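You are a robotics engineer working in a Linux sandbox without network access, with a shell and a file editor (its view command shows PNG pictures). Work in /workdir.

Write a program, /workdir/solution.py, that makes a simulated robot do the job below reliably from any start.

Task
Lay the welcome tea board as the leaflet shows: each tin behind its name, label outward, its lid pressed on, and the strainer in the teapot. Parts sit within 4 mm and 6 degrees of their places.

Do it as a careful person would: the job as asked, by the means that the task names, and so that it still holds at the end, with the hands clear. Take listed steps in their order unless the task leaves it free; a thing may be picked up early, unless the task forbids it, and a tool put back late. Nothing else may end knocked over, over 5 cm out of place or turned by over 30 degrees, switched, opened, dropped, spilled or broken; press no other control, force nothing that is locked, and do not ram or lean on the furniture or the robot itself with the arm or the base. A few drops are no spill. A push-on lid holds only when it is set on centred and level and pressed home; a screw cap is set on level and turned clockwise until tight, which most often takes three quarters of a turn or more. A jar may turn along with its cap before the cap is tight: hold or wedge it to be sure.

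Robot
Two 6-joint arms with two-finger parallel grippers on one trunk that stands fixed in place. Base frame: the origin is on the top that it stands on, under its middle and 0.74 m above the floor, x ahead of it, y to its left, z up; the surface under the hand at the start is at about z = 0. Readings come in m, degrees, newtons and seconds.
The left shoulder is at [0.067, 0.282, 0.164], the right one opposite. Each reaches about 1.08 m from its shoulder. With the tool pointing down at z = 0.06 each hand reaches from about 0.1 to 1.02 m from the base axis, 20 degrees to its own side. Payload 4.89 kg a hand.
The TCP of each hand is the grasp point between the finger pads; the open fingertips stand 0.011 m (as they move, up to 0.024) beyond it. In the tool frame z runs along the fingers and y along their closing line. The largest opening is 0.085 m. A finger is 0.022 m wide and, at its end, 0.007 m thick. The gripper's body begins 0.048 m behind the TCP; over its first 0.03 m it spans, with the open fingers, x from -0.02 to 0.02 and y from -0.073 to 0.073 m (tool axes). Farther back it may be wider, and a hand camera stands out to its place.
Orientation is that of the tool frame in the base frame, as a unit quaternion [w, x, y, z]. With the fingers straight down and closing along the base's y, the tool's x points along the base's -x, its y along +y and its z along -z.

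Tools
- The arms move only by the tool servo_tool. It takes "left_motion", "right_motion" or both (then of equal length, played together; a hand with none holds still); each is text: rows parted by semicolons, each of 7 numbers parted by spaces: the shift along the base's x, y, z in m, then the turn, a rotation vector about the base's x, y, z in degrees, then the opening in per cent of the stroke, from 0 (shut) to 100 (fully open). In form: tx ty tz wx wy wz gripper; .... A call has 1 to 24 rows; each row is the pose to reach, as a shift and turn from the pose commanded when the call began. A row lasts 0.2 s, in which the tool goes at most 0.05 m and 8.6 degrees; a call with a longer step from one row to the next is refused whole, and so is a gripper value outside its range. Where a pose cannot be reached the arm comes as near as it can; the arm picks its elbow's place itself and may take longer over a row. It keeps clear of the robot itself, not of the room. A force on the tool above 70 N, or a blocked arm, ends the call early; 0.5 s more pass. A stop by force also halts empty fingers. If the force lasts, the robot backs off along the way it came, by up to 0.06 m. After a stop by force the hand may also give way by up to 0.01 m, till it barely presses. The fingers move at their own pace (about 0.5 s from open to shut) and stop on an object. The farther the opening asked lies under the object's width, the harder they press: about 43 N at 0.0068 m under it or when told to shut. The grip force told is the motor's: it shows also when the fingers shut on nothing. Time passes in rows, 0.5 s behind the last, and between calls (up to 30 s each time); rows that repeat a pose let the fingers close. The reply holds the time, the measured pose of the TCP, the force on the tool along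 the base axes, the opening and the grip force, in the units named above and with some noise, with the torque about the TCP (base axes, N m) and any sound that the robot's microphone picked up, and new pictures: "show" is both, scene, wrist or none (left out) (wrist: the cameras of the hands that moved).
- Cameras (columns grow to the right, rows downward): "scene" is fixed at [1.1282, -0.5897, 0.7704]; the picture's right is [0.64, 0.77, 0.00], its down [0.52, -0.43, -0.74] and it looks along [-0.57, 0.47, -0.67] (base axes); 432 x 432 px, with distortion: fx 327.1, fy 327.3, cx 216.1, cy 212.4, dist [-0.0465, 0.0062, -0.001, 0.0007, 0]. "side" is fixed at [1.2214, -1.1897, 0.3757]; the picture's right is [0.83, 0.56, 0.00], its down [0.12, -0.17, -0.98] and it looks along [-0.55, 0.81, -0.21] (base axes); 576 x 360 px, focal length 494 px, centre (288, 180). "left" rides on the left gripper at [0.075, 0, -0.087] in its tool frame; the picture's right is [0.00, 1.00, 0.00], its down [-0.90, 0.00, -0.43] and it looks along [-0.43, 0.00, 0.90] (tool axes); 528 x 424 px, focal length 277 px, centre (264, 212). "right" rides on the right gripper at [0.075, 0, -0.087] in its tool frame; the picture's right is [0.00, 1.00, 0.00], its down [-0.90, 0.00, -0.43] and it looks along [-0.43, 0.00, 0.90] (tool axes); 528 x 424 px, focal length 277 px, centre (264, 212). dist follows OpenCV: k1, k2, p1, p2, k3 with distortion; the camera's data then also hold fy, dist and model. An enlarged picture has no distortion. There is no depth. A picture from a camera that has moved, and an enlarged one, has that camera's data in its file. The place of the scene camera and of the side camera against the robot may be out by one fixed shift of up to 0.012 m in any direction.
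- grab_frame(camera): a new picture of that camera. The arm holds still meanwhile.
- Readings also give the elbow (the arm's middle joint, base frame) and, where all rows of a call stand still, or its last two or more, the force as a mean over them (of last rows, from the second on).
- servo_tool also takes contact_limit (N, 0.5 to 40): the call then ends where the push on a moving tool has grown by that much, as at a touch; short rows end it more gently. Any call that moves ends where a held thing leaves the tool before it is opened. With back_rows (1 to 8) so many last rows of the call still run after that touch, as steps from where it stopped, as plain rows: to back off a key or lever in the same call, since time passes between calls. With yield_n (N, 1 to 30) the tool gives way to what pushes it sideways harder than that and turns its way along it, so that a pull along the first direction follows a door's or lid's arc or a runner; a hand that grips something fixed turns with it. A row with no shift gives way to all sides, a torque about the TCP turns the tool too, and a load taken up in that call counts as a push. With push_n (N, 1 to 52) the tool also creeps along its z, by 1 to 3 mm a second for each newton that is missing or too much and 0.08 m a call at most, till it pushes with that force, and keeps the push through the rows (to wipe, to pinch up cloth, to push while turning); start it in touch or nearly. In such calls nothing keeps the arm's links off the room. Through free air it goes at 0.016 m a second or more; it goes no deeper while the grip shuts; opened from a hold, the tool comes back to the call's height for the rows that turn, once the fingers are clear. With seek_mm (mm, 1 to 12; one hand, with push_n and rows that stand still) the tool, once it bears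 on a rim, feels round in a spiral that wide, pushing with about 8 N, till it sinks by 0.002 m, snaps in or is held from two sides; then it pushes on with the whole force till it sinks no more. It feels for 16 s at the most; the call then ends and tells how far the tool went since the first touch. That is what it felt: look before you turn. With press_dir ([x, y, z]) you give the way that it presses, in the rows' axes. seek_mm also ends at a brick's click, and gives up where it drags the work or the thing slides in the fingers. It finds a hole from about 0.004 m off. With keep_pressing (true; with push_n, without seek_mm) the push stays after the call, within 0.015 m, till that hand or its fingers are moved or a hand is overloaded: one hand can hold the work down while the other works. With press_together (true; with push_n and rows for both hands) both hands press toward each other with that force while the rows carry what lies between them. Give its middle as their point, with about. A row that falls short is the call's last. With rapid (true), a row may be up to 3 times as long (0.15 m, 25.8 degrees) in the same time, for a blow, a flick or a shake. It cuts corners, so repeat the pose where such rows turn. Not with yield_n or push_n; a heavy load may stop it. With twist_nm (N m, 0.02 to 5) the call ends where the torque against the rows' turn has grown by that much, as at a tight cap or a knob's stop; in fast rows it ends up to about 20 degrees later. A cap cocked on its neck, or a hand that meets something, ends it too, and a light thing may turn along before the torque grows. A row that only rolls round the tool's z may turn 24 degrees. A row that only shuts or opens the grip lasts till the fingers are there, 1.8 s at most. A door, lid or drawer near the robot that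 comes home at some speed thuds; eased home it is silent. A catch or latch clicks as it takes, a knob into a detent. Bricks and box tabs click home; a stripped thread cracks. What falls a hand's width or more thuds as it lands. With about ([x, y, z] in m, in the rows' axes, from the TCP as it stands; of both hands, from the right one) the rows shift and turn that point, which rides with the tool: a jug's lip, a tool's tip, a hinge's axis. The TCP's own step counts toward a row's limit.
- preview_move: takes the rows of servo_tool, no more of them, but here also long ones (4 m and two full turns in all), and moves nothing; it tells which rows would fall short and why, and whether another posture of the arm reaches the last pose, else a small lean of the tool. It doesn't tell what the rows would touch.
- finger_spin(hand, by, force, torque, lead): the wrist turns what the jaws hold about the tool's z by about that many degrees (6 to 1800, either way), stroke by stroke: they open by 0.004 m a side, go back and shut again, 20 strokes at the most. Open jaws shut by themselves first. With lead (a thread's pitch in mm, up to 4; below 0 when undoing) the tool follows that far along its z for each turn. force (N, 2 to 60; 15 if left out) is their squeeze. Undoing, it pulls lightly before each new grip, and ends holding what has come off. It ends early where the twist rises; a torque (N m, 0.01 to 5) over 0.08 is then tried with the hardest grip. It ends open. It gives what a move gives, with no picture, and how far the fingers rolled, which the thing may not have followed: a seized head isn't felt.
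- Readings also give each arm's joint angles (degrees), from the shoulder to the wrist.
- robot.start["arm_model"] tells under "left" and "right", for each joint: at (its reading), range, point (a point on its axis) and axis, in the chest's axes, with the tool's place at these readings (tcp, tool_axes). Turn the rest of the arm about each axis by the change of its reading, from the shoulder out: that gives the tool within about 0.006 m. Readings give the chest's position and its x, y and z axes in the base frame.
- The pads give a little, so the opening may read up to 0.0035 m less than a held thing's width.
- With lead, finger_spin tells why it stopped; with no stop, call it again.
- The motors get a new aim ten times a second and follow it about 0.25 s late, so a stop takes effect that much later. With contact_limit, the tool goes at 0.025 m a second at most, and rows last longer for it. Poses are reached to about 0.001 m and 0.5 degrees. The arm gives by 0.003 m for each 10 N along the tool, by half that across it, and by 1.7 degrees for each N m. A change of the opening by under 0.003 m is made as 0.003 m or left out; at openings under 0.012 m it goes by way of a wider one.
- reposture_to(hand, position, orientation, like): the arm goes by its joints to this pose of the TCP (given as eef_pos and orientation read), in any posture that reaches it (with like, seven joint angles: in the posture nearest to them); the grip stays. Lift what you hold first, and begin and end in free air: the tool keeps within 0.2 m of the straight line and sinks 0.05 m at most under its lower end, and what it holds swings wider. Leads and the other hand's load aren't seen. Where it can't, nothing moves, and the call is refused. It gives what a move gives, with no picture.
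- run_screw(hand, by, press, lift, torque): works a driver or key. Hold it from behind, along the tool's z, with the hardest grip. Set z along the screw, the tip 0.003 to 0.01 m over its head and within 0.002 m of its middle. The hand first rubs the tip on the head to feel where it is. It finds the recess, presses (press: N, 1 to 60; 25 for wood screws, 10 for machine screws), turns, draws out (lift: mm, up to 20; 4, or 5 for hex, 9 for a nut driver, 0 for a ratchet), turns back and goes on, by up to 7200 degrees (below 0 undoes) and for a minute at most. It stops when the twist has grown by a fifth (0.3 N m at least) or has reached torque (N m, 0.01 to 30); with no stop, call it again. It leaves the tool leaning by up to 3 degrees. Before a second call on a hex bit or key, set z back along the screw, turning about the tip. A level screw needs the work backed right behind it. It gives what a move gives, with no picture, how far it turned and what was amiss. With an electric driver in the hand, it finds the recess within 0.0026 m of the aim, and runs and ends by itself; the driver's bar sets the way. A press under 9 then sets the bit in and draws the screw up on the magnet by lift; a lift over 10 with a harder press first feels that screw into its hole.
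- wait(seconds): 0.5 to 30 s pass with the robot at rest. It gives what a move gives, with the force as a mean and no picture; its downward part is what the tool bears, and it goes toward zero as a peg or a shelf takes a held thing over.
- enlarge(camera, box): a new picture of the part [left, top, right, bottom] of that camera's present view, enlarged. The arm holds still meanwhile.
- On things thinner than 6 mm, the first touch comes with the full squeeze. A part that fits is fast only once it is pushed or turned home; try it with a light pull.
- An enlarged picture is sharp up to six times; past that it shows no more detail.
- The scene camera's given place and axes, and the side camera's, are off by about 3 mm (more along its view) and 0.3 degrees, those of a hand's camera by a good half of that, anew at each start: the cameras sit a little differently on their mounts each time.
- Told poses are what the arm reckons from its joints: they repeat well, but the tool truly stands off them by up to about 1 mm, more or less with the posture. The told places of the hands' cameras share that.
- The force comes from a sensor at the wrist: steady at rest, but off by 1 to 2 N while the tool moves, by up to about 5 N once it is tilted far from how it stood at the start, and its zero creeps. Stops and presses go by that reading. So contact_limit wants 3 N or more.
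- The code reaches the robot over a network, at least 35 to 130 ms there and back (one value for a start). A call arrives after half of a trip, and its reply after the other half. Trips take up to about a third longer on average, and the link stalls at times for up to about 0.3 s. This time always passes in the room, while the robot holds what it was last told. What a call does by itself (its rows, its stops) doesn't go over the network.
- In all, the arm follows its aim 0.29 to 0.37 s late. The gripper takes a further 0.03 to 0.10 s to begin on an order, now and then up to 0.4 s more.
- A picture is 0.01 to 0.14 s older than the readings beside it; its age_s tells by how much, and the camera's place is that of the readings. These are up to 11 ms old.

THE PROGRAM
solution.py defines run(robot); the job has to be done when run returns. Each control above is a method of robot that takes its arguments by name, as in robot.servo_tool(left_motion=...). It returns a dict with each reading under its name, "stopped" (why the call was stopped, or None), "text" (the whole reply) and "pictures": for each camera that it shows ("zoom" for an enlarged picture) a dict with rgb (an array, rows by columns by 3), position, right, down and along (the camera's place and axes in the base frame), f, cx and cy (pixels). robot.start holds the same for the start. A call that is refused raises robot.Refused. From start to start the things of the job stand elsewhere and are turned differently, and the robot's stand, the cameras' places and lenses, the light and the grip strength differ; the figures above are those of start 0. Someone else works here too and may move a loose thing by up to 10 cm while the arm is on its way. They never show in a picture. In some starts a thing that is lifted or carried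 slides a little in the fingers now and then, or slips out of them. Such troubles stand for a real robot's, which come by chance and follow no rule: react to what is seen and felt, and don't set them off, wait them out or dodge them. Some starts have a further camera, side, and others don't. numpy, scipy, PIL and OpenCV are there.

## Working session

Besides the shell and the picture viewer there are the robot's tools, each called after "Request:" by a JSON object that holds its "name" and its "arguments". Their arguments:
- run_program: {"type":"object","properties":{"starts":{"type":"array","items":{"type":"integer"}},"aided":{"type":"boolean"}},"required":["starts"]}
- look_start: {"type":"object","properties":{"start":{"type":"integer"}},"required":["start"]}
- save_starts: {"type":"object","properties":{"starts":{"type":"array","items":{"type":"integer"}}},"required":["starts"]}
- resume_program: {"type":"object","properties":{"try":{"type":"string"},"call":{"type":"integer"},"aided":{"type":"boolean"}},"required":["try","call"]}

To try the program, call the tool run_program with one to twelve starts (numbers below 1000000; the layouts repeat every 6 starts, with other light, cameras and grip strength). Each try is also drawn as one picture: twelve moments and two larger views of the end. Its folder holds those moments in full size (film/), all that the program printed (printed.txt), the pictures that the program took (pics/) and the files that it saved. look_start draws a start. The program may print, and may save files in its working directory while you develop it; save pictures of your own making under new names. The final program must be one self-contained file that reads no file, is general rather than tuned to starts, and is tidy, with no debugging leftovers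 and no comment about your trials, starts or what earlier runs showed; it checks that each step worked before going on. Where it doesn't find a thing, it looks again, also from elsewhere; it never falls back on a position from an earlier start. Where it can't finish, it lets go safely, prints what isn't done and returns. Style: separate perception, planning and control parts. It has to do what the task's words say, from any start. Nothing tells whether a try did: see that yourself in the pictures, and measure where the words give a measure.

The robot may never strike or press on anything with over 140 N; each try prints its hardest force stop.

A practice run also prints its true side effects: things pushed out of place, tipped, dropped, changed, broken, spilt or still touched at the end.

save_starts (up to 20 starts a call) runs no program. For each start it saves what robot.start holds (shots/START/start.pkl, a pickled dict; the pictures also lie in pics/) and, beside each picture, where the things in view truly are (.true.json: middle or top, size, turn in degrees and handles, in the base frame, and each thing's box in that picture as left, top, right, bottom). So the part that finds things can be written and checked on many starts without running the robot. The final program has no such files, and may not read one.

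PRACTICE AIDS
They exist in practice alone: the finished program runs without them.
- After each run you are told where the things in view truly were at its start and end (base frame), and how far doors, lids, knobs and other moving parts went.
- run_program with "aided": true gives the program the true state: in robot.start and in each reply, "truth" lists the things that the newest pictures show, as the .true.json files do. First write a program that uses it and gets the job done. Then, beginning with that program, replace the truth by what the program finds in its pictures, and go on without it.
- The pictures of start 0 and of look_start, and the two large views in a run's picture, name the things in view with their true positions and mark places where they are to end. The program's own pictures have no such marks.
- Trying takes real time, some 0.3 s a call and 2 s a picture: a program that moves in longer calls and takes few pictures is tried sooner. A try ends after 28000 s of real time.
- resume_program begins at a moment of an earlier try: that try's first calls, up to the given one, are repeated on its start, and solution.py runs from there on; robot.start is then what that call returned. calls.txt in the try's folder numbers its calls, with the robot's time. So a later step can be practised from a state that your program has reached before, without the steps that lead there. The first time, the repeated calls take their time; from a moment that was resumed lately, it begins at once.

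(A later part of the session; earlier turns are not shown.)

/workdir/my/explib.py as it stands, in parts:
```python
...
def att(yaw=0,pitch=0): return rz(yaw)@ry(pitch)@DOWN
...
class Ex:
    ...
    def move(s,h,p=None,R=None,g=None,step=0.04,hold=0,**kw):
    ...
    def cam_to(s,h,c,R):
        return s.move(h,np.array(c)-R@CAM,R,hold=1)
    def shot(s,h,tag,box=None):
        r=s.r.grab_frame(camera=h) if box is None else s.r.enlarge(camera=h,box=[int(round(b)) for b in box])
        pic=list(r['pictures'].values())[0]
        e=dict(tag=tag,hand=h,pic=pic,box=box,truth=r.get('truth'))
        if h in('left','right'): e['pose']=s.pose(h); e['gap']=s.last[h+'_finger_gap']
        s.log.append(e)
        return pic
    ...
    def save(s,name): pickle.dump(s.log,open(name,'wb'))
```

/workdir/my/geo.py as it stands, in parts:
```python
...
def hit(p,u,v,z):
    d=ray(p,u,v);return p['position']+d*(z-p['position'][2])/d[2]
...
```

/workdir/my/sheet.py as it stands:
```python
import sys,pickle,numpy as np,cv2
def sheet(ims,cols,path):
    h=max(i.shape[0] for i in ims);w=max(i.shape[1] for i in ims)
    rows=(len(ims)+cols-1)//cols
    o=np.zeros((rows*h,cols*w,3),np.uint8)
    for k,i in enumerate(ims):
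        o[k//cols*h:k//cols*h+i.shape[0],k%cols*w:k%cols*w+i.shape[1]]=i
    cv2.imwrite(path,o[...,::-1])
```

View /workdir/my/z.png

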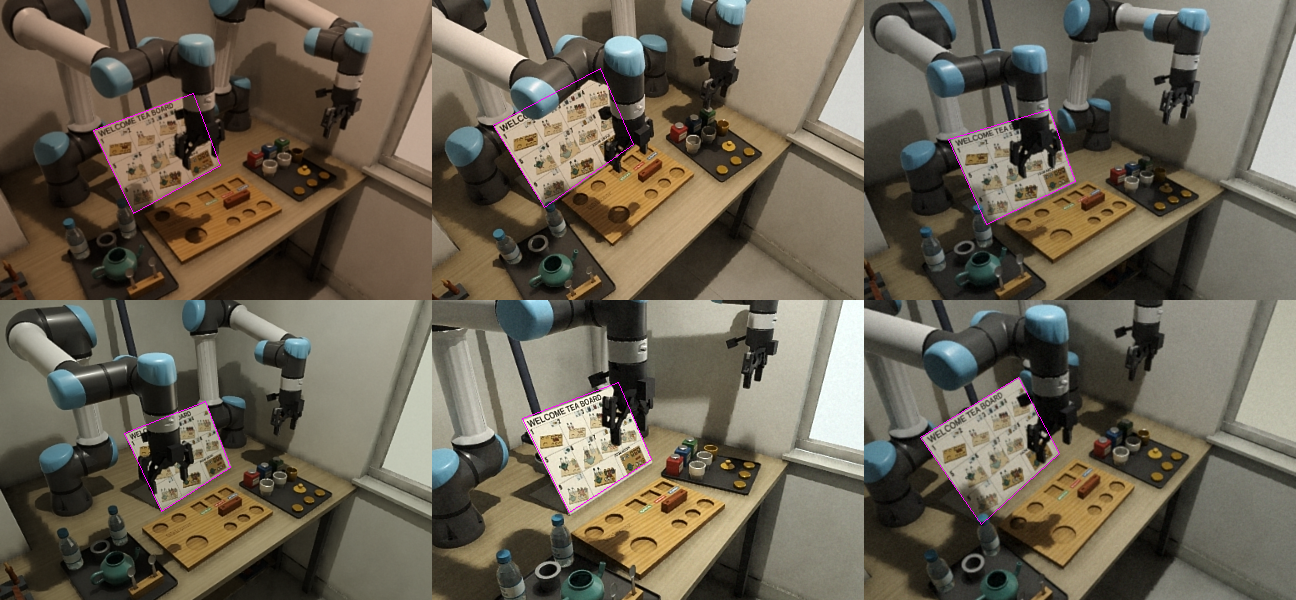

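```bash
cd /workdir && python3 -c "
import sys;sys.path.insert(0,'my')
from geo import *
np.set_printoptions(precision=4,suppress=True)
L=pickle.load(open('runs/003_start0/e1.pkl','rb'))
p=L[5]['pic']
print('BL',hit(p,122,100,0.002),'BR',hit(p,407,73,0.002))
print('board',hit(p,131,115,0.022),hit(p,410,137,0.022))
p=L[7]['pic'];print('BL',hit(p,371,92,0.002))
p=L[9]['pic'];print('BR',hit(p,139,60,0.002))
print('wall',hit(p,425,100,0),hit(p,425,300,0))
"; cat runs/003_start0/calls.txt | head -5; python3 - <<'E'
import cv2
a=cv2.imread('/workdir/shots/11/pics/000_scene.png')[220:432,180:432]
b=cv2.imread('/workdir/shots/10/pics/000_scene.png')[80:292,0:252]
cv2.imwrite('/workdir/my/z.png',cv2.resize(cv2.hconcat([a,b]),None,fx=3,fy=3,interpolation=cv2.INTER_CUBIC))
E
```

```text
BL [ 0.3219 -0.2933  0.002 ] BR [0.2799 0.1367 0.002 ]
board [ 0.3514 -0.2703  0.022 ] [0.3822 0.1307 0.022 ]
BL [ 0.3205 -0.28    0.002 ]
BR [0.2817 0.1314 0.002 ]
wall [0.3388 0.5436 0.    ] [0.628  0.5436 0.    ]
1 1.3 s servo_tool
2 4.1 s servo_tool
3 4.2 s grab_frame
4 4.3 s enlarge
5 4.4 s enlarge
```

View /workdir/my/z.png

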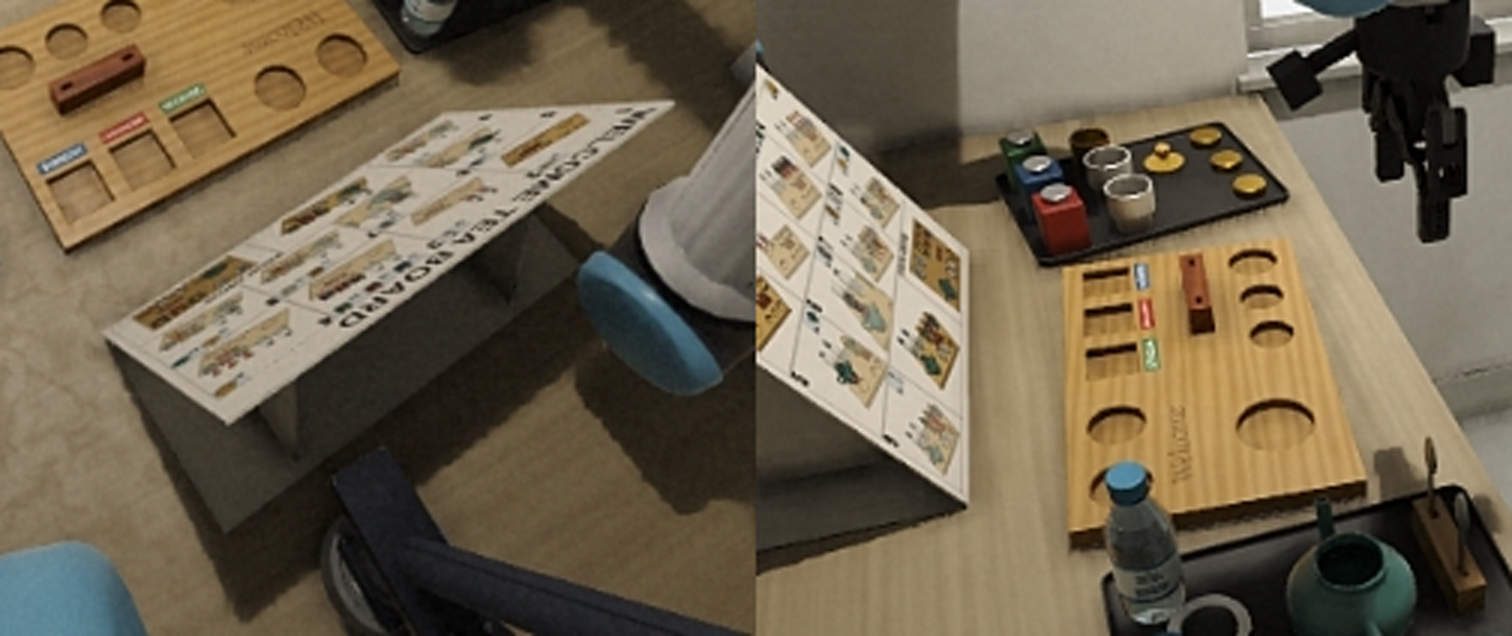

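```bash
cd /workdir && cat > my/kin.py <<'E'
import numpy as np,json
from scipy.spatial.transform import Rotation as Rot
def ik(h,tcp,z):
    s=1 if h=='right' else -1
    m=np.array([1,s,1.]);tcp=np.array(tcp)*m;z=np.array(z)*m
    B=np.array([0.06,-0.42,0.164]);W=tcp-0.242*z;d=W-B
    phi=np.arctan2(d[1],d[0])-np.arcsin(0.134/np.hypot(d[0],d[1]))
    e=np.array([np.cos(phi),np.sin(phi),0]);l=np.array([-np.sin(phi),np.cos(phi),0]);k=np.array([0,0,1.])
    a5=np.cross(z,l);a5/=np.linalg.norm(a5);P=W-0.1*a5-B
    rho,hh=P@e,P[2];D=np.hypot(rho,hh)
    th=np.arctan2(rho,hh)-np.arccos((0.425**2+D*D-0.392**2)/(2*0.425*D))
    up=e*np.sin(th)+k*np.cos(th)
    S=B+0.138*l;E=S+0.425*up
    w1=B+rho*e+hh*k+0.007*l
    return dict(phi=np.degrees(phi),th=np.degrees(th),S=S*m,E=E*m,E2=(E-0.131*l)*m,w1=w1*m,w2=(W-0.1*a5)*m,W=W*m,l=l*m)
def leafpts(x,y,a):
    a=np.radians(a); u=np.array([-np.sin(a),np.cos(a),0]); n=np.array([np.cos(a),np.sin(a),0])
    up=-n*0.5+np.array([0,0,0.866])
    U,V=np.meshgrid(np.linspace(-.211,.211,85),np.linspace(0,.302,61))
    return np.array([x,y,0.002])+U.reshape(-1,1)*u+V.reshape(-1,1)*up
def segd(P,a,b):
    t=np.clip((P-a)@(b-a)/((b-a)@(b-a)),0,1);return np.linalg.norm(P-a-t[:,None]*(b-a),axis=1).min()
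LEAF=[(0.300,-0.076,5.4),(0.2713,-0.129,0.3),(0.288,-0.119,3.8),(0.29,0.017,9.9),(0.2765,0.031,-2.2),(0.29,-0.096,5.2)]
def things(s):
    T={}
    for c in ['scene','left','right','side']:
        for t in json.load(open(f'/workdir/shots/{s}/pics/000_{c}.true.json'))['things']: T[(t['name'],tuple(t['centre']))]=t
    return [T[k] for k in sorted(T)]
if __name__=='__main__':
    P=leafpts(*LEAF[0])
    R=Rot.from_quat([0,0.839,0.001,-0.544]).as_matrix()
    k=ik('right',[0.5067,-0.0796,0.2639],R[:,2]);print(k['phi'],k['th'],'blocked',segd(P,k['S'],k['E']))
    k=ik('right',[0.6383,-0.4067,0.436],[0,0,-1]);print(k['phi'],k['th'],'free',segd(P,k['S'],k['E']))
    k=ik('right',[0.53,-0.44,0.309],[-.43,0,-.9]);print(k['phi'],k['th'],'free',segd(P,k['S'],k['E']))
    for s in range(6):
        P=leafpts(*LEAF[s]);print('--',s)
        for t in things(s):
            h='left' if t['centre'][1]>0 else 'right'
            k=ik(h,t['centre'][:2]+[t['foot_top_z'][1]],[0,0,-1]);d=segd(P,k['S'],k['E'])
            if d<0.075: print(h,t['name'],t['centre'],round(k['phi']),round(k['th']),round(d,3))
E
python3 my/kin.py
```

```text
16.684559089980468 45.46314830121315 blocked 0.0340872729980292
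-12.076892751911462 11.255526124286936 free 0.05892754043939832
-15.48581788924427 10.295655908314513 free 0.05349278696271278
-- 0
right small water bottle [0.373, -0.503, 0.076] -39 -22 0.05
right sugar spoon [0.604, -0.446, 0.064] -17 14 0.044
right sugar spoon [0.611, -0.382, 0.064] -10 15 0.057
right tea strainer [0.413, -0.429, 0.032] -24 -5 0.061
right teapot [0.517, -0.442, 0.047] -20 6 0.053
right teapot lid [0.599, -0.523, 0.022] -25 22 0.019
-- 1
right small water bottle [0.369, -0.512, 0.076] -41 -22 0.001
right small water bottle [0.391, -0.358, 0.076] -13 -19 0.061
right sugar spoon [0.602, -0.464, 0.064] -19 14 0.001
right sugar spoon [0.611, -0.4, 0.064] -12 14 0.007
right tea strainer [0.412, -0.44, 0.032] -26 -5 0.01
right teapot [0.515, -0.457, 0.047] -22 5 0.001
right teapot lid [0.594, -0.54, 0.022] -27 22 0.002
-- 2
right small water bottle [0.404, -0.53, 0.076] -40 -15 0.021
right sugar spoon [0.62, -0.373, 0.064] -9 16 0.037
right sugar spoon [0.623, -0.437, 0.064] -15 16 0.023
right tea strainer [0.432, -0.45, 0.032] -26 -2 0.032
right teapot [0.537, -0.447, 0.047] -20 8 0.028
right teapot lid [0.631, -0.514, 0.022] -23 25 0.002
-- 3
-- 4
left sencha tea tin [0.374, 0.365, 0.041] -15 -14 0.069
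left sugar jar [0.454, 0.381, 0.029] -14 2 0.054
left sugar jar lid [0.54, 0.352, 0.022] -8 15 0.048
left tea cup [0.468, 0.303, 0.032] -2 5 0.069
left tin lid [0.627, 0.253, 0.013] 3 28 0.04
-- 5
right small water bottle [0.407, -0.506, 0.076] -36 -16 0.037
right sugar spoon [0.635, -0.44, 0.064] -15 17 0.028
right sugar spoon [0.64, -0.376, 0.064] -9 18 0.04
right tea strainer [0.444, -0.431, 0.032] -22 -1 0.045
right teapot [0.549, -0.44, 0.047] -18 10 0.037
right teapot lid [0.634, -0.517, 0.022] -23 25 0.002
```

```bash
cd /workdir && cat > my/e2.py <<'E'
def run(robot):
    x=Ex(robot)
    home=[0.5,-0.2,0.26]
    for goal in ([0.515,-0.46,0.26],[0.62,-0.54,0.24],[0.37,-0.52,0.26],[0.75,-0.3,0.2]):
        x.move('right',home,att())
        for k in np.linspace(0,1,28)[1:]:
            p=np.array(home)+(np.array(goal)-home)*k
            r=x.move('right',p,att(),step=0.007)
            if r['stopped'] or 'leant' in r['text']:
                print([l for l in r['text'].split('\n') if 'leant' in l])
                break
        print(goal,round(k,2),r['right_eef_pos'],r['right_joint angles'])
        robot.grab_frame(camera='side')
    x.move('right',home,att())
    x.cam_to('right',[0.50,-0.12,0.42],att(0,35))
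    x.shot('right','leaf')
    x.save('e2.pkl')
E
cat my/explib.py my/e2.py > solution.py
```

```text
(no output)
```

Request:
{"name": "run_program", "arguments": {"starts": [1], "aided": true}}

```text
start 1: the program ran to its end; ended at 89 s after 83 calls; force stops 0; side effects: none; picture: runs/004_start1/film.png
truly, at the start (base frame, m): bamboo tea board middle [0.424, -0.077, 0.027], turned 91.0 degrees; small water bottle middle [0.369, -0.512, 0.076], turned 82.0 degrees; small water bottle middle [0.391, -0.358, 0.076], turned 82.0 degrees; sencha tea tin middle [0.395, 0.389, 0.041], turned 83.0 degrees; breakfast tea tin middle [0.376, 0.234, 0.041], turned 83.0 degrees; jasmine tea tin middle [0.385, 0.312, 0.041], turned 83.0 degrees; teapot middle [0.515, -0.457, 0.047], turned 82.0 degrees; tea strainer middle [0.412, -0.44, 0.032], turned 82.0 degrees; teapot lid middle [0.594, -0.54, 0.022], turned 82.0 degrees; tea cup middle [0.457, 0.223, 0.032], turned 83.0 degrees; tea cup middle [0.467, 0.304, 0.032], turned 83.0 degrees; sugar jar middle [0.476, 0.382, 0.029], turned 83.0 degrees; sugar jar lid middle [0.55, 0.33, 0.022], turned 83.0 degrees; sugar spoon middle [0.602, -0.464, 0.064], turned 82.0 degrees; sugar spoon middle [0.611, -0.4, 0.064], turned 82.0 degrees; tin lid middle [0.606, 0.211, 0.013], turned 173.0 degrees
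truly, at the end (base frame, m): bamboo tea board middle [0.424, -0.077, 0.027], turned 91.0 degrees; small water bottle middle [0.369, -0.512, 0.076], turned 82.0 degrees; small water bottle middle [0.391, -0.358, 0.076], turned 82.0 degrees; sencha tea tin middle [0.395, 0.389, 0.041], turned 83.0 degrees; breakfast tea tin middle [0.376, 0.234, 0.041], turned 83.0 degrees; jasmine tea tin middle [0.385, 0.312, 0.041], turned 83.0 degrees; teapot middle [0.515, -0.457, 0.047], turned 82.0 degrees; tea strainer middle [0.412, -0.44, 0.032], turned 82.0 degrees; teapot lid middle [0.594, -0.54, 0.022], turned 82.0 degrees; tea cup middle [0.457, 0.223, 0.032], turned 83.0 degrees; tea cup middle [0.467, 0.304, 0.032], turned 83.0 degrees; sugar jar middle [0.476, 0.382, 0.029], turned 83.0 degrees; sugar jar lid middle [0.55, 0.33, 0.022], turned 83.0 degrees; sugar spoon middle [0.602, -0.464, 0.064], turned 82.0 degrees; sugar spoon middle [0.611, -0.4, 0.064], turned 82.0 degrees; tin lid middle [0.606, 0.211, 0.013], turned 173.0 degrees
['the right upper arm leant on something, up to 7 N']
[0.515, -0.46, 0.26] 0.7 [0.511, -0.3825, 0.2606] [-12.5, -6.9, 0.0, 109.1, 102.3, 90.0, -12.5]
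['the right upper arm leant on something, up to 5 N']
[0.62, -0.54, 0.24] 0.59 [0.5708, -0.4016, 0.2481] [-13.2, 1.9, 0.0, 102.7, 104.6, 90.0, -13.2]
['the right upper arm leant on something, up to 5 N']
[0.37, -0.52, 0.26] 0.52 [0.4321, -0.366, 0.26] [-12.5, -18.4, 0.0, 118.0, 99.3, 90.2, -12.5]
['the right upper arm leant on something, up to 5 N']
[0.75, -0.3, 0.2] 0.85 [0.7128, -0.2855, 0.209] [0.1, 24.2, 0.0, 80.6, 104.7, 90.1, 0.0]
```

```bash
cd /workdir && python3 -c "
import sys;sys.path.insert(0,'my')
from geo import *
L=pickle.load(open('runs/004_start1/e2.pkl','rb'))
import glob
fs=sorted(glob.glob('runs/004_start1/pics/*side.png'));print(fs)
ims=[cv2.resize(L[0]['pic']['rgb'],None,fx=2,fy=2,interpolation=cv2.INTER_CUBIC)]
a=np.vstack([cv2.resize(cv2.imread(f)[40:252,0:264,::-1],None,fx=2,fy=2,interpolation=cv2.INTER_CUBIC) for f in (fs[1],fs[4])])
cv2.imwrite('my/z.png',np.hstack([ims[0],a])[...,::-1])
"
```

```text
['runs/004_start1/pics/000_side.png', 'runs/004_start1/pics/025_side.png', 'runs/004_start1/pics/046_side.png', 'runs/004_start1/pics/065_side.png', 'runs/004_start1/pics/095_side.png']
```

View /workdir/my/z.png

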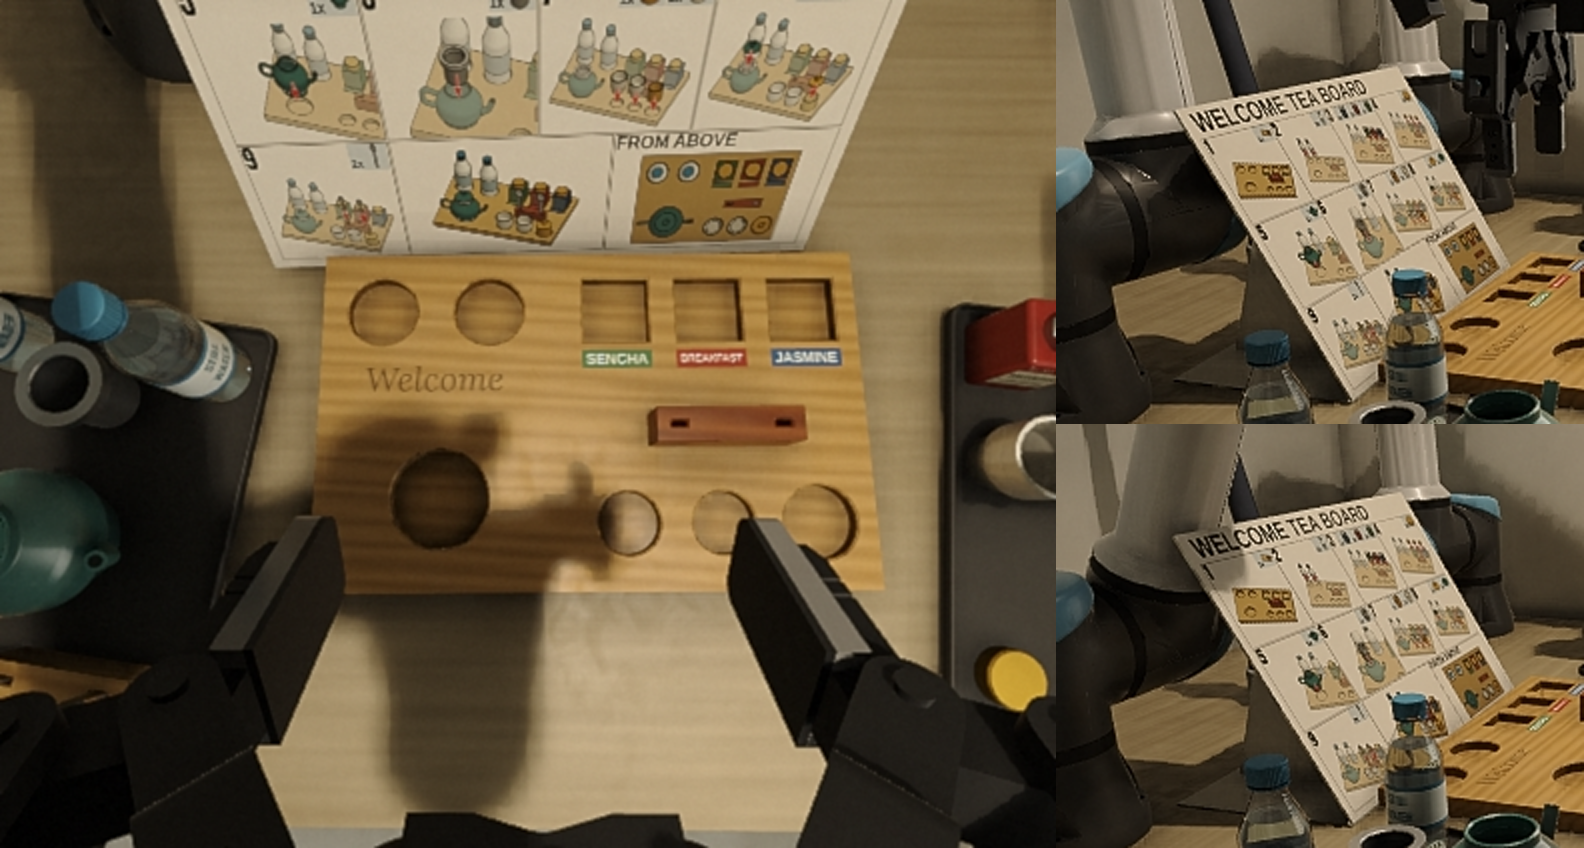

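```bash
cd /workdir && python3 -c "
import sys;sys.path.insert(0,'my')
from geo import *
np.set_printoptions(precision=4,suppress=True)
L=pickle.load(open('runs/004_start1/e2.pkl','rb'));p=L[0]['pic']
print(hit(p,138,134,0.002),hit(p,401.5,124.5,0.002),'board',hit(p,163.5,128,0.022),hit(p,424.5,127,0.022))
"
cat > my/e3.py <<'E'
def fk(phi,th,zt):
    phi,th=np.radians([phi,th])
    e=np.array([np.cos(phi),np.sin(phi),0]);l=np.array([-np.sin(phi),np.cos(phi),0])
    h=zt+0.242-0.164-0.425*np.cos(th)
    rho=0.425*np.sin(th)+np.sqrt(0.392**2-h*h)+0.1
    p=np.array([0.06,-0.42,0])+rho*e+0.134*l; p[2]=zt
    return p
def run(robot):
    x=Ex(robot)
    def probe(a,b,n):
        x.move('right',fk(*a,0.26),att())
        for k in np.linspace(0,1,n)[1:]:
            q=np.array(a)+(np.array(b)-a)*k
            r=x.move('right',fk(*q,0.26),att(),step=0.007)
            if r['stopped'] or 'leant' in r['text']:
                print([l for l in r['text'].split('\n') if 'leant' in l],end=' ')
                break
        print(a,b,round(k,2),r['right_joint angles'][:2])
        x.move('right',fk(*a,0.26),att())
    probe((-9,0),(-9,20),21)
    probe((-6,8),(-6,24),17)
    probe((-3,12),(-3,28),17)
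    probe((5,20),(5,38),19)
    probe((12,28),(12,46),19)
    probe((-9,-5),(-15,-5),13)
E
cat my/explib.py my/e3.py > solution.py
```

```text
[ 0.3062 -0.322   0.002 ] [0.2894 0.1009 0.002 ] board [ 0.3057 -0.274   0.022 ] [0.3036 0.1251 0.022 ]
```

Request:
{"name": "run_program", "arguments": {"starts": [1], "aided": true}}

```text
start 1: the program ran to its end; ended at 78 s after 69 calls; force stops 0; side effects: none; picture: runs/005_start1/film.png
truly, at the start (base frame, m): bamboo tea board middle [0.424, -0.077, 0.027], turned 91.0 degrees; small water bottle middle [0.369, -0.512, 0.076], turned 82.0 degrees; small water bottle middle [0.391, -0.358, 0.076], turned 82.0 degrees; sencha tea tin middle [0.395, 0.389, 0.041], turned 83.0 degrees; breakfast tea tin middle [0.376, 0.234, 0.041], turned 83.0 degrees; jasmine tea tin middle [0.385, 0.312, 0.041], turned 83.0 degrees; teapot middle [0.515, -0.457, 0.047], turned 82.0 degrees; tea strainer middle [0.412, -0.44, 0.032], turned 82.0 degrees; teapot lid middle [0.594, -0.54, 0.022], turned 82.0 degrees; tea cup middle [0.457, 0.223, 0.032], turned 83.0 degrees; tea cup middle [0.467, 0.304, 0.032], turned 83.0 degrees; sugar jar middle [0.476, 0.382, 0.029], turned 83.0 degrees; sugar jar lid middle [0.55, 0.33, 0.022], turned 83.0 degrees; sugar spoon middle [0.602, -0.464, 0.064], turned 82.0 degrees; sugar spoon middle [0.611, -0.4, 0.064], turned 82.0 degrees; tin lid middle [0.606, 0.211, 0.013], turned 173.0 degrees
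truly, at the end (base frame, m): bamboo tea board middle [0.424, -0.077, 0.027], turned 91.0 degrees; small water bottle middle [0.369, -0.512, 0.076], turned 82.0 degrees; small water bottle middle [0.391, -0.358, 0.076], turned 82.0 degrees; sencha tea tin middle [0.395, 0.389, 0.041], turned 83.0 degrees; breakfast tea tin middle [0.376, 0.234, 0.041], turned 83.0 degrees; jasmine tea tin middle [0.385, 0.312, 0.041], turned 83.0 degrees; teapot middle [0.515, -0.457, 0.047], turned 82.0 degrees; tea strainer middle [0.412, -0.44, 0.032], turned 82.0 degrees; teapot lid middle [0.594, -0.54, 0.022], turned 82.0 degrees; tea cup middle [0.457, 0.223, 0.032], turned 83.0 degrees; tea cup middle [0.467, 0.304, 0.032], turned 83.0 degrees; sugar jar middle [0.476, 0.382, 0.029], turned 83.0 degrees; sugar jar lid middle [0.55, 0.33, 0.022], turned 83.0 degrees; sugar spoon middle [0.602, -0.464, 0.064], turned 82.0 degrees; sugar spoon middle [0.611, -0.4, 0.064], turned 82.0 degrees; tin lid middle [0.606, 0.211, 0.013], turned 173.0 degrees
['the right upper arm leant on something, up to 5 N'] (-9, 0) (-9, 20) 0.85 [-9.0, 17.0]
['the right upper arm leant on something, up to 8 N'] (-6, 8) (-6, 24) 0.69 [-6.1, 18.8]
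['the right upper arm leant on something, up to 4 N'] (-3, 12) (-3, 28) 0.56 [-3.1, 21.1]
['the right upper arm leant on something, up to 10 N'] (5, 20) (5, 38) 0.5 [5.1, 29.1]
['the right upper arm leant on something, up to 9 N'] (12, 28) (12, 46) 0.39 [12.0, 34.7]
['the right upper arm leant on something, up to 5 N'] (-9, -5) (-15, -5) 0.33 [-11.0, -4.9]
```

```bash
cd /workdir && cat > my/e4.py <<'E'
def fk(phi,th,zt,h):
    phi,th=np.radians([phi,th])
    e=np.array([np.cos(phi),np.sin(phi),0]);l=np.array([-np.sin(phi),np.cos(phi),0])
    hh=zt+0.242-0.164-0.425*np.cos(th)
    rho=0.425*np.sin(th)+np.sqrt(0.392**2-hh*hh)+0.1
    p=np.array([0.06,-0.42,0])+rho*e+0.134*l; p[2]=zt
    if h=='left': p[1]*=-1
    return p
def run(robot):
    x=Ex(robot)
    x.move('left',[0.5,0.3,0.3],att())
    x.cam_to('right',[0.47,-0.08,0.45],att(0,30))
    x.shot('right','leaf')
    x.cam_to('right',[0.40,-0.08,0.52],att(0,40))
    x.shot('right','leaf2')
    def probe(h,a,b,n):
        x.move(h,fk(*a,0.26,h),att())
        hit=False
        for k in np.linspace(0,1,n)[1:]:
            q=np.array(a)+(np.array(b)-a)*k
            r=x.move(h,fk(*q,0.26,h),att(),step=0.007)
            if r['stopped'] or 'leant' in r['text']:
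                hit=True
                print([l for l in r['text'].split('\n') if 'leant' in l],end=' ')
                break
        print(h,a,b,round(k,2),r[h+'_joint angles'][:2])
        x.move(h,fk(*a,0.26,h),att())
        return r[h+'_joint angles'][0]
    phi=probe('right',(-6,-8),(-42,-8),37)
    phi=max(phi+2,-25)
    probe('right',(phi,0),(phi,30),21)
    x.move('right',[0.5,-0.25,0.3])
    phi=probe('left',(-4,-8),(-22,-8),19)
    probe('left',(0,10),(0,34),17)
    x.save('e4.pkl')
E
cat my/explib.py my/e4.py > solution.py
python3 -c "
import cv2,numpy as np
a=cv2.imread('runs/003_start0/film/00_0s.png');b=cv2.imread('runs/003_start0/film/11_12s.png');print(a.shape)
h=a.shape[0];s=np.s_[int(h*.17):int(h*.52),int(h*.17):int(h*.57)]
cv2.imwrite('my/z.png',cv2.resize(np.hstack([a[s],b[s],cv2.absdiff(a,b)[s]]),None,fx=3,fy=3))"
```

```text
(400, 640, 3)
```

View /workdir/my/z.png

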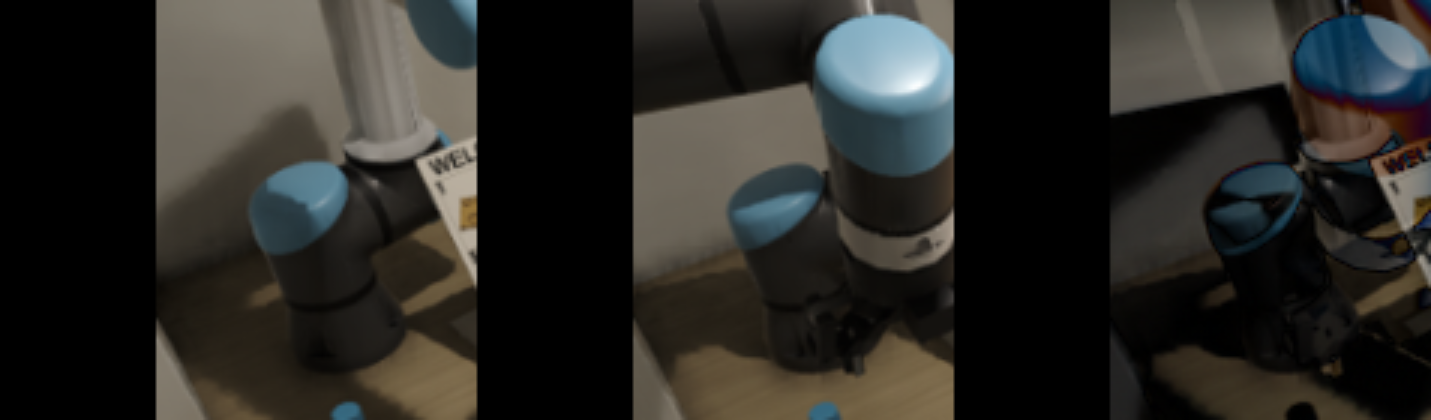

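Request:
{"name": "run_program", "arguments": {"starts": [0,2,3,4,5]}}

```text
start 0: the program ran to its end; ended at 108 s after 90 calls; force stops 0; side effects: none; picture: runs/006_start0/film.png
truly, at the start (base frame, m): bamboo tea board middle [0.494, -0.08, 0.027], turned 85.0 degrees; small water bottle middle [0.373, -0.503, 0.076], turned 84.0 degrees; small water bottle middle [0.39, -0.348, 0.076], turned 84.0 degrees; sencha tea tin middle [0.376, 0.391, 0.041], turned 89.0 degrees; breakfast tea tin middle [0.374, 0.235, 0.041], turned 89.0 degrees; jasmine tea tin middle [0.375, 0.313, 0.041], turned 89.0 degrees; teapot middle [0.517, -0.442, 0.047], turned 84.0 degrees; tea strainer middle [0.413, -0.429, 0.032], turned 84.0 degrees; teapot lid middle [0.599, -0.523, 0.022], turned 84.0 degrees; tea cup middle [0.456, 0.233, 0.032], turned 89.0 degrees; tea cup middle [0.457, 0.314, 0.032], turned 89.0 degrees; sugar jar middle [0.459, 0.393, 0.029], turned 89.0 degrees; sugar jar lid middle [0.537, 0.348, 0.022], turned 89.0 degrees; sugar spoon middle [0.604, -0.446, 0.064], turned 84.0 degrees; sugar spoon middle [0.611, -0.382, 0.064], turned 84.0 degrees; tin lid middle [0.605, 0.235, 0.013], turned 179.0 degrees
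truly, at the end (base frame, m): bamboo tea board middle [0.494, -0.08, 0.027], turned 85.0 degrees; small water bottle middle [0.373, -0.503, 0.076], turned 84.0 degrees; small water bottle middle [0.39, -0.348, 0.076], turned 84.0 degrees; sencha tea tin middle [0.376, 0.391, 0.041], turned 89.0 degrees; breakfast tea tin middle [0.374, 0.235, 0.041], turned 89.0 degrees; jasmine tea tin middle [0.375, 0.313, 0.041], turned 89.0 degrees; teapot middle [0.517, -0.442, 0.047], turned 84.0 degrees; tea strainer middle [0.413, -0.429, 0.032], turned 84.0 degrees; teapot lid middle [0.599, -0.523, 0.022], turned 84.0 degrees; tea cup middle [0.456, 0.233, 0.032], turned 89.0 degrees; tea cup middle [0.457, 0.314, 0.032], turned 89.0 degrees; sugar jar middle [0.459, 0.393, 0.029], turned 89.0 degrees; sugar jar lid middle [0.537, 0.348, 0.022], turned 89.0 degrees; sugar spoon middle [0.604, -0.446, 0.064], turned 84.0 degrees; sugar spoon middle [0.611, -0.382, 0.064], turned 84.0 degrees; tin lid middle [0.605, 0.235, 0.013], turned 179.0 degrees
['the right forearm leant on something, up to 65 N'] right (-6, -8) (-42, -8) 0.92 [-38.6, -7.9]
['the right upper arm leant on something, up to 5 N'] right (-25, 0) (-25, 30) 0.85 [-25.0, 25.4]
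['the left forearm leant on something, up to 41 N'] left (-4, -8) (-22, -8) 0.56 [-13.8, -8.0]
left (0, 10) (0, 34) 1.0 [0.0, 34.1]

start 2: the program ran to its end; ended at 115 s after 91 calls; force stops 0; side effects: none; picture: runs/006_start2/film.png
truly, at the start (base frame, m): bamboo tea board middle [0.466, -0.071, 0.027], turned 94.0 degrees; small water bottle middle [0.404, -0.53, 0.076], turned 93.0 degrees; small water bottle middle [0.396, -0.374, 0.076], turned 93.0 degrees; sencha tea tin middle [0.409, 0.379, 0.041], turned 85.0 degrees; breakfast tea tin middle [0.396, 0.223, 0.041], turned 85.0 degrees; jasmine tea tin middle [0.402, 0.301, 0.041], turned 85.0 degrees; teapot middle [0.537, -0.447, 0.047], turned 93.0 degrees; tea strainer middle [0.432, -0.45, 0.032], turned 93.0 degrees; teapot lid middle [0.631, -0.514, 0.022], turned 93.0 degrees; tea cup middle [0.478, 0.216, 0.032], turned 85.0 degrees; tea cup middle [0.484, 0.296, 0.032], turned 85.0 degrees; sugar jar middle [0.491, 0.375, 0.029], turned 85.0 degrees; sugar jar lid middle [0.566, 0.326, 0.022], turned 85.0 degrees; sugar spoon middle [0.623, -0.437, 0.064], turned 93.0 degrees; sugar spoon middle [0.62, -0.373, 0.064], turned 93.0 degrees; tin lid middle [0.626, 0.208, 0.013], turned 175.0 degrees
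truly, at the end (base frame, m): bamboo tea board middle [0.466, -0.071, 0.027], turned 94.0 degrees; small water bottle middle [0.404, -0.53, 0.076], turned 93.0 degrees; small water bottle middle [0.396, -0.374, 0.076], turned 93.0 degrees; sencha tea tin middle [0.409, 0.379, 0.041], turned 85.0 degrees; breakfast tea tin middle [0.396, 0.223, 0.041], turned 85.0 degrees; jasmine tea tin middle [0.402, 0.301, 0.041], turned 85.0 degrees; teapot middle [0.537, -0.447, 0.047], turned 93.0 degrees; tea strainer middle [0.432, -0.45, 0.032], turned 93.0 degrees; teapot lid middle [0.631, -0.514, 0.022], turned 93.0 degrees; tea cup middle [0.478, 0.216, 0.032], turned 85.0 degrees; tea cup middle [0.484, 0.296, 0.032], turned 85.0 degrees; sugar jar middle [0.491, 0.375, 0.029], turned 85.0 degrees; sugar jar lid middle [0.566, 0.326, 0.022], turned 85.0 degrees; sugar spoon middle [0.623, -0.437, 0.064], turned 93.0 degrees; sugar spoon middle [0.62, -0.373, 0.064], turned 93.0 degrees; tin lid middle [0.626, 0.208, 0.013], turned 175.0 degrees
STOP right stopped in row 2 (right hand): the arm was blocked (upper arm on something outside); the commanded pose is now the measured one
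['the right forearm leant on something, up to 83 N'] right (-6, -8) (-42, -8) 0.92 [-36.8, -6.9]
['the right upper arm leant on something, up to 7 N'] right (-25, 0) (-25, 30) 0.9 [-25.0, 27.2]
['the left forearm leant on something, up to 18 N'] left (-4, -8) (-22, -8) 0.56 [-13.7, -7.9]
left (0, 10) (0, 34) 1.0 [0.0, 34.1]

start 3: the program ran to its end; ended at 119 s after 93 calls; force stops 0; side effects: none; picture: runs/006_start3/film.png
truly, at the start (base frame, m): bamboo tea board middle [0.491, -0.087, 0.027], turned 93.0 degrees; small water bottle middle [0.382, -0.53, 0.076], turned 92.0 degrees; small water bottle middle [0.376, -0.374, 0.076], turned 92.0 degrees; sencha tea tin middle [0.411, 0.353, 0.041], turned 92.0 degrees; breakfast tea tin middle [0.416, 0.197, 0.041], turned 92.0 degrees; jasmine tea tin middle [0.414, 0.275, 0.041], turned 92.0 degrees; teapot middle [0.516, -0.449, 0.047], turned 92.0 degrees; tea strainer middle [0.411, -0.451, 0.032], turned 92.0 degrees; teapot lid middle [0.608, -0.517, 0.022], turned 92.0 degrees; tea cup middle [0.498, 0.198, 0.032], turned 92.0 degrees; tea cup middle [0.496, 0.279, 0.032], turned 92.0 degrees; sugar jar middle [0.493, 0.358, 0.029], turned 92.0 degrees; sugar jar lid middle [0.573, 0.318, 0.022], turned 92.0 degrees; sugar spoon middle [0.602, -0.441, 0.064], turned 92.0 degrees; sugar spoon middle [0.599, -0.377, 0.064], turned 92.0 degrees; tin lid middle [0.647, 0.208, 0.013], turned -178.0 degrees
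truly, at the end (base frame, m): bamboo tea board middle [0.491, -0.087, 0.027], turned 93.0 degrees; small water bottle middle [0.382, -0.53, 0.076], turned 92.0 degrees; small water bottle middle [0.376, -0.374, 0.076], turned 92.0 degrees; sencha tea tin middle [0.411, 0.353, 0.041], turned 92.0 degrees; breakfast tea tin middle [0.416, 0.197, 0.041], turned 92.0 degrees; jasmine tea tin middle [0.414, 0.275, 0.041], turned 92.0 degrees; teapot middle [0.516, -0.449, 0.047], turned 92.0 degrees; tea strainer middle [0.411, -0.451, 0.032], turned 92.0 degrees; teapot lid middle [0.608, -0.517, 0.022], turned 92.0 degrees; tea cup middle [0.498, 0.198, 0.032], turned 92.0 degrees; tea cup middle [0.496, 0.279, 0.032], turned 92.0 degrees; sugar jar middle [0.493, 0.358, 0.029], turned 92.0 degrees; sugar jar lid middle [0.573, 0.318, 0.022], turned 92.0 degrees; sugar spoon middle [0.602, -0.441, 0.064], turned 92.0 degrees; sugar spoon middle [0.599, -0.377, 0.064], turned 92.0 degrees; tin lid middle [0.647, 0.208, 0.013], turned -178.0 degrees
STOP right stopped in row 2 (right hand): the arm was blocked (forearm on something outside); the commanded pose is now the measured one
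['the right forearm leant on something, up to 80 N'] right (-6, -8) (-42, -8) 0.92 [-37.0, -6.9]
right (-25, 0) (-25, 30) 1.0 [-25.1, 29.8]
STOP left stopped in row 2 (left hand): the arm was blocked (upper arm on something outside); the commanded pose is now the measured one
['the left forearm leant on something, up to 80 N'] left (-4, -8) (-22, -8) 0.56 [-11.8, -7.9]
left (0, 10) (0, 34) 1.0 [0.0, 34.0]

start 4: the program ran to its end; ended at 110 s after 93 calls; force stops 0; side effects: none; picture: runs/006_start4/film.png
truly, at the start (base frame, m): bamboo tea board middle [0.495, -0.074, 0.027], turned 84.0 degrees; small water bottle middle [0.406, -0.498, 0.076], turned 90.0 degrees; small water bottle middle [0.406, -0.342, 0.076], turned 90.0 degrees; sencha tea tin middle [0.374, 0.365, 0.041], turned 100.0 degrees; breakfast tea tin middle [0.4, 0.211, 0.041], turned 100.0 degrees; jasmine tea tin middle [0.387, 0.288, 0.041], turned 100.0 degrees; teapot middle [0.543, -0.423, 0.047], turned 90.0 degrees; tea strainer middle [0.438, -0.42, 0.032], turned 90.0 degrees; teapot lid middle [0.633, -0.495, 0.022], turned 90.0 degrees; tea cup middle [0.481, 0.224, 0.032], turned 100.0 degrees; tea cup middle [0.468, 0.303, 0.032], turned 100.0 degrees; sugar jar middle [0.454, 0.381, 0.029], turned 100.0 degrees; sugar jar lid middle [0.54, 0.352, 0.022], turned 100.0 degrees; sugar spoon middle [0.629, -0.418, 0.064], turned 90.0 degrees; sugar spoon middle [0.63, -0.354, 0.064], turned 90.0 degrees; tin lid middle [0.627, 0.253, 0.013], turned -170.0 degrees
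truly, at the end (base frame, m): bamboo tea board middle [0.495, -0.074, 0.027], turned 84.0 degrees; small water bottle middle [0.406, -0.498, 0.076], turned 90.0 degrees; small water bottle middle [0.406, -0.342, 0.076], turned 90.0 degrees; sencha tea tin middle [0.374, 0.365, 0.041], turned 100.0 degrees; breakfast tea tin middle [0.4, 0.211, 0.041], turned 100.0 degrees; jasmine tea tin middle [0.387, 0.288, 0.041], turned 100.0 degrees; teapot middle [0.543, -0.423, 0.047], turned 90.0 degrees; tea strainer middle [0.438, -0.42, 0.032], turned 90.0 degrees; teapot lid middle [0.633, -0.495, 0.022], turned 90.0 degrees; tea cup middle [0.481, 0.224, 0.032], turned 100.0 degrees; tea cup middle [0.468, 0.303, 0.032], turned 100.0 degrees; sugar jar middle [0.454, 0.381, 0.029], turned 100.0 degrees; sugar jar lid middle [0.54, 0.352, 0.022], turned 100.0 degrees; sugar spoon middle [0.629, -0.418, 0.064], turned 90.0 degrees; sugar spoon middle [0.63, -0.354, 0.064], turned 90.0 degrees; tin lid middle [0.627, 0.253, 0.013], turned -170.0 degrees
STOP right stopped in row 2 (right hand): the arm was blocked (forearm on something outside); the commanded pose is now the measured one
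['the right forearm leant on something, up to 79 N'] right (-6, -8) (-42, -8) 0.92 [-37.0, -6.8]
right (-25, 0) (-25, 30) 1.0 [-25.0, 30.1]
['the left forearm leant on something, up to 44 N'] left (-4, -8) (-22, -8) 0.56 [-13.7, -8.0]
left (0, 10) (0, 34) 1.0 [0.1, 34.0]

start 5: the program ran to its end; ended at 117 s after 93 calls; force stops 0; side effects: none; picture: runs/006_start5/film.png
truly, at the start (base frame, m): bamboo tea board middle [0.486, -0.08, 0.027], turned 92.0 degrees; small water bottle middle [0.407, -0.506, 0.076], turned 86.0 degrees; small water bottle middle [0.417, -0.351, 0.076], turned 86.0 degrees; sencha tea tin middle [0.406, 0.367, 0.041], turned 90.0 degrees; breakfast tea tin middle [0.406, 0.211, 0.041], turned 90.0 degrees; jasmine tea tin middle [0.406, 0.289, 0.041], turned 90.0 degrees; teapot middle [0.549, -0.44, 0.047], turned 86.0 degrees; tea strainer middle [0.444, -0.431, 0.032], turned 86.0 degrees; teapot lid middle [0.634, -0.517, 0.022], turned 86.0 degrees; tea cup middle [0.488, 0.21, 0.032], turned 90.0 degrees; tea cup middle [0.488, 0.291, 0.032], turned 90.0 degrees; sugar jar middle [0.488, 0.37, 0.029], turned 90.0 degrees; sugar jar lid middle [0.567, 0.327, 0.022], turned 90.0 degrees; sugar spoon middle [0.635, -0.44, 0.064], turned 86.0 degrees; sugar spoon middle [0.64, -0.376, 0.064], turned 86.0 degrees; tin lid middle [0.637, 0.215, 0.013], turned -180.0 degrees
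truly, at the end (base frame, m): bamboo tea board middle [0.486, -0.08, 0.027], turned 92.0 degrees; small water bottle middle [0.407, -0.506, 0.076], turned 86.0 degrees; small water bottle middle [0.417, -0.351, 0.076], turned 86.0 degrees; sencha tea tin middle [0.406, 0.367, 0.041], turned 90.0 degrees; breakfast tea tin middle [0.406, 0.211, 0.041], turned 90.0 degrees; jasmine tea tin middle [0.406, 0.289, 0.041], turned 90.0 degrees; teapot middle [0.549, -0.44, 0.047], turned 86.0 degrees; tea strainer middle [0.444, -0.431, 0.032], turned 86.0 degrees; teapot lid middle [0.634, -0.517, 0.022], turned 86.0 degrees; tea cup middle [0.488, 0.21, 0.032], turned 90.0 degrees; tea cup middle [0.488, 0.291, 0.032], turned 90.0 degrees; sugar jar middle [0.488, 0.37, 0.029], turned 90.0 degrees; sugar jar lid middle [0.567, 0.327, 0.022], turned 90.0 degrees; sugar spoon middle [0.635, -0.44, 0.064], turned 86.0 degrees; sugar spoon middle [0.64, -0.376, 0.064], turned 86.0 degrees; tin lid middle [0.637, 0.215, 0.013], turned -180.0 degrees
['the right forearm leant on something, up to 54 N'] right (-6, -8) (-42, -8) 0.92 [-38.6, -7.9]
right (-25, 0) (-25, 30) 1.0 [-25.1, 30.0]
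['the left forearm leant on something, up to 44 N'] left (-4, -8) (-22, -8) 0.56 [-13.7, -8.0]
left (0, 10) (0, 34) 1.0 [0.0, 34.0]
```

```bash
cd /workdir && python3 -c "
import sys;sys.path.insert(0,'my')
from geo import *
ims=[]
for s in (0,2,3,4,5):
    L=pickle.load(open(f'runs/006_start{s}/e4.pkl','rb'))
    ims.append(L[1]['pic']['rgb'])
L=pickle.load(open('runs/004_start1/e2.pkl','rb'));ims.insert(1,L[0]['pic']['rgb'])
sheet(ims,3,'my/z.png')
"; cat runs/006_start2/printed.txt
```

```text
STOP right stopped in row 2 (right hand): the arm was blocked (upper arm on something outside); the commanded pose is now the measured one
['the right forearm leant on something, up to 83 N'] right (-6, -8) (-42, -8) 0.92 [-36.8, -6.9]
['the right upper arm leant on something, up to 7 N'] right (-25, 0) (-25, 30) 0.9 [-25.0, 27.2]
['the left forearm leant on something, up to 18 N'] left (-4, -8) (-22, -8) 0.56 [-13.7, -7.9]
left (0, 10) (0, 34) 1.0 [0.0, 34.1]
```

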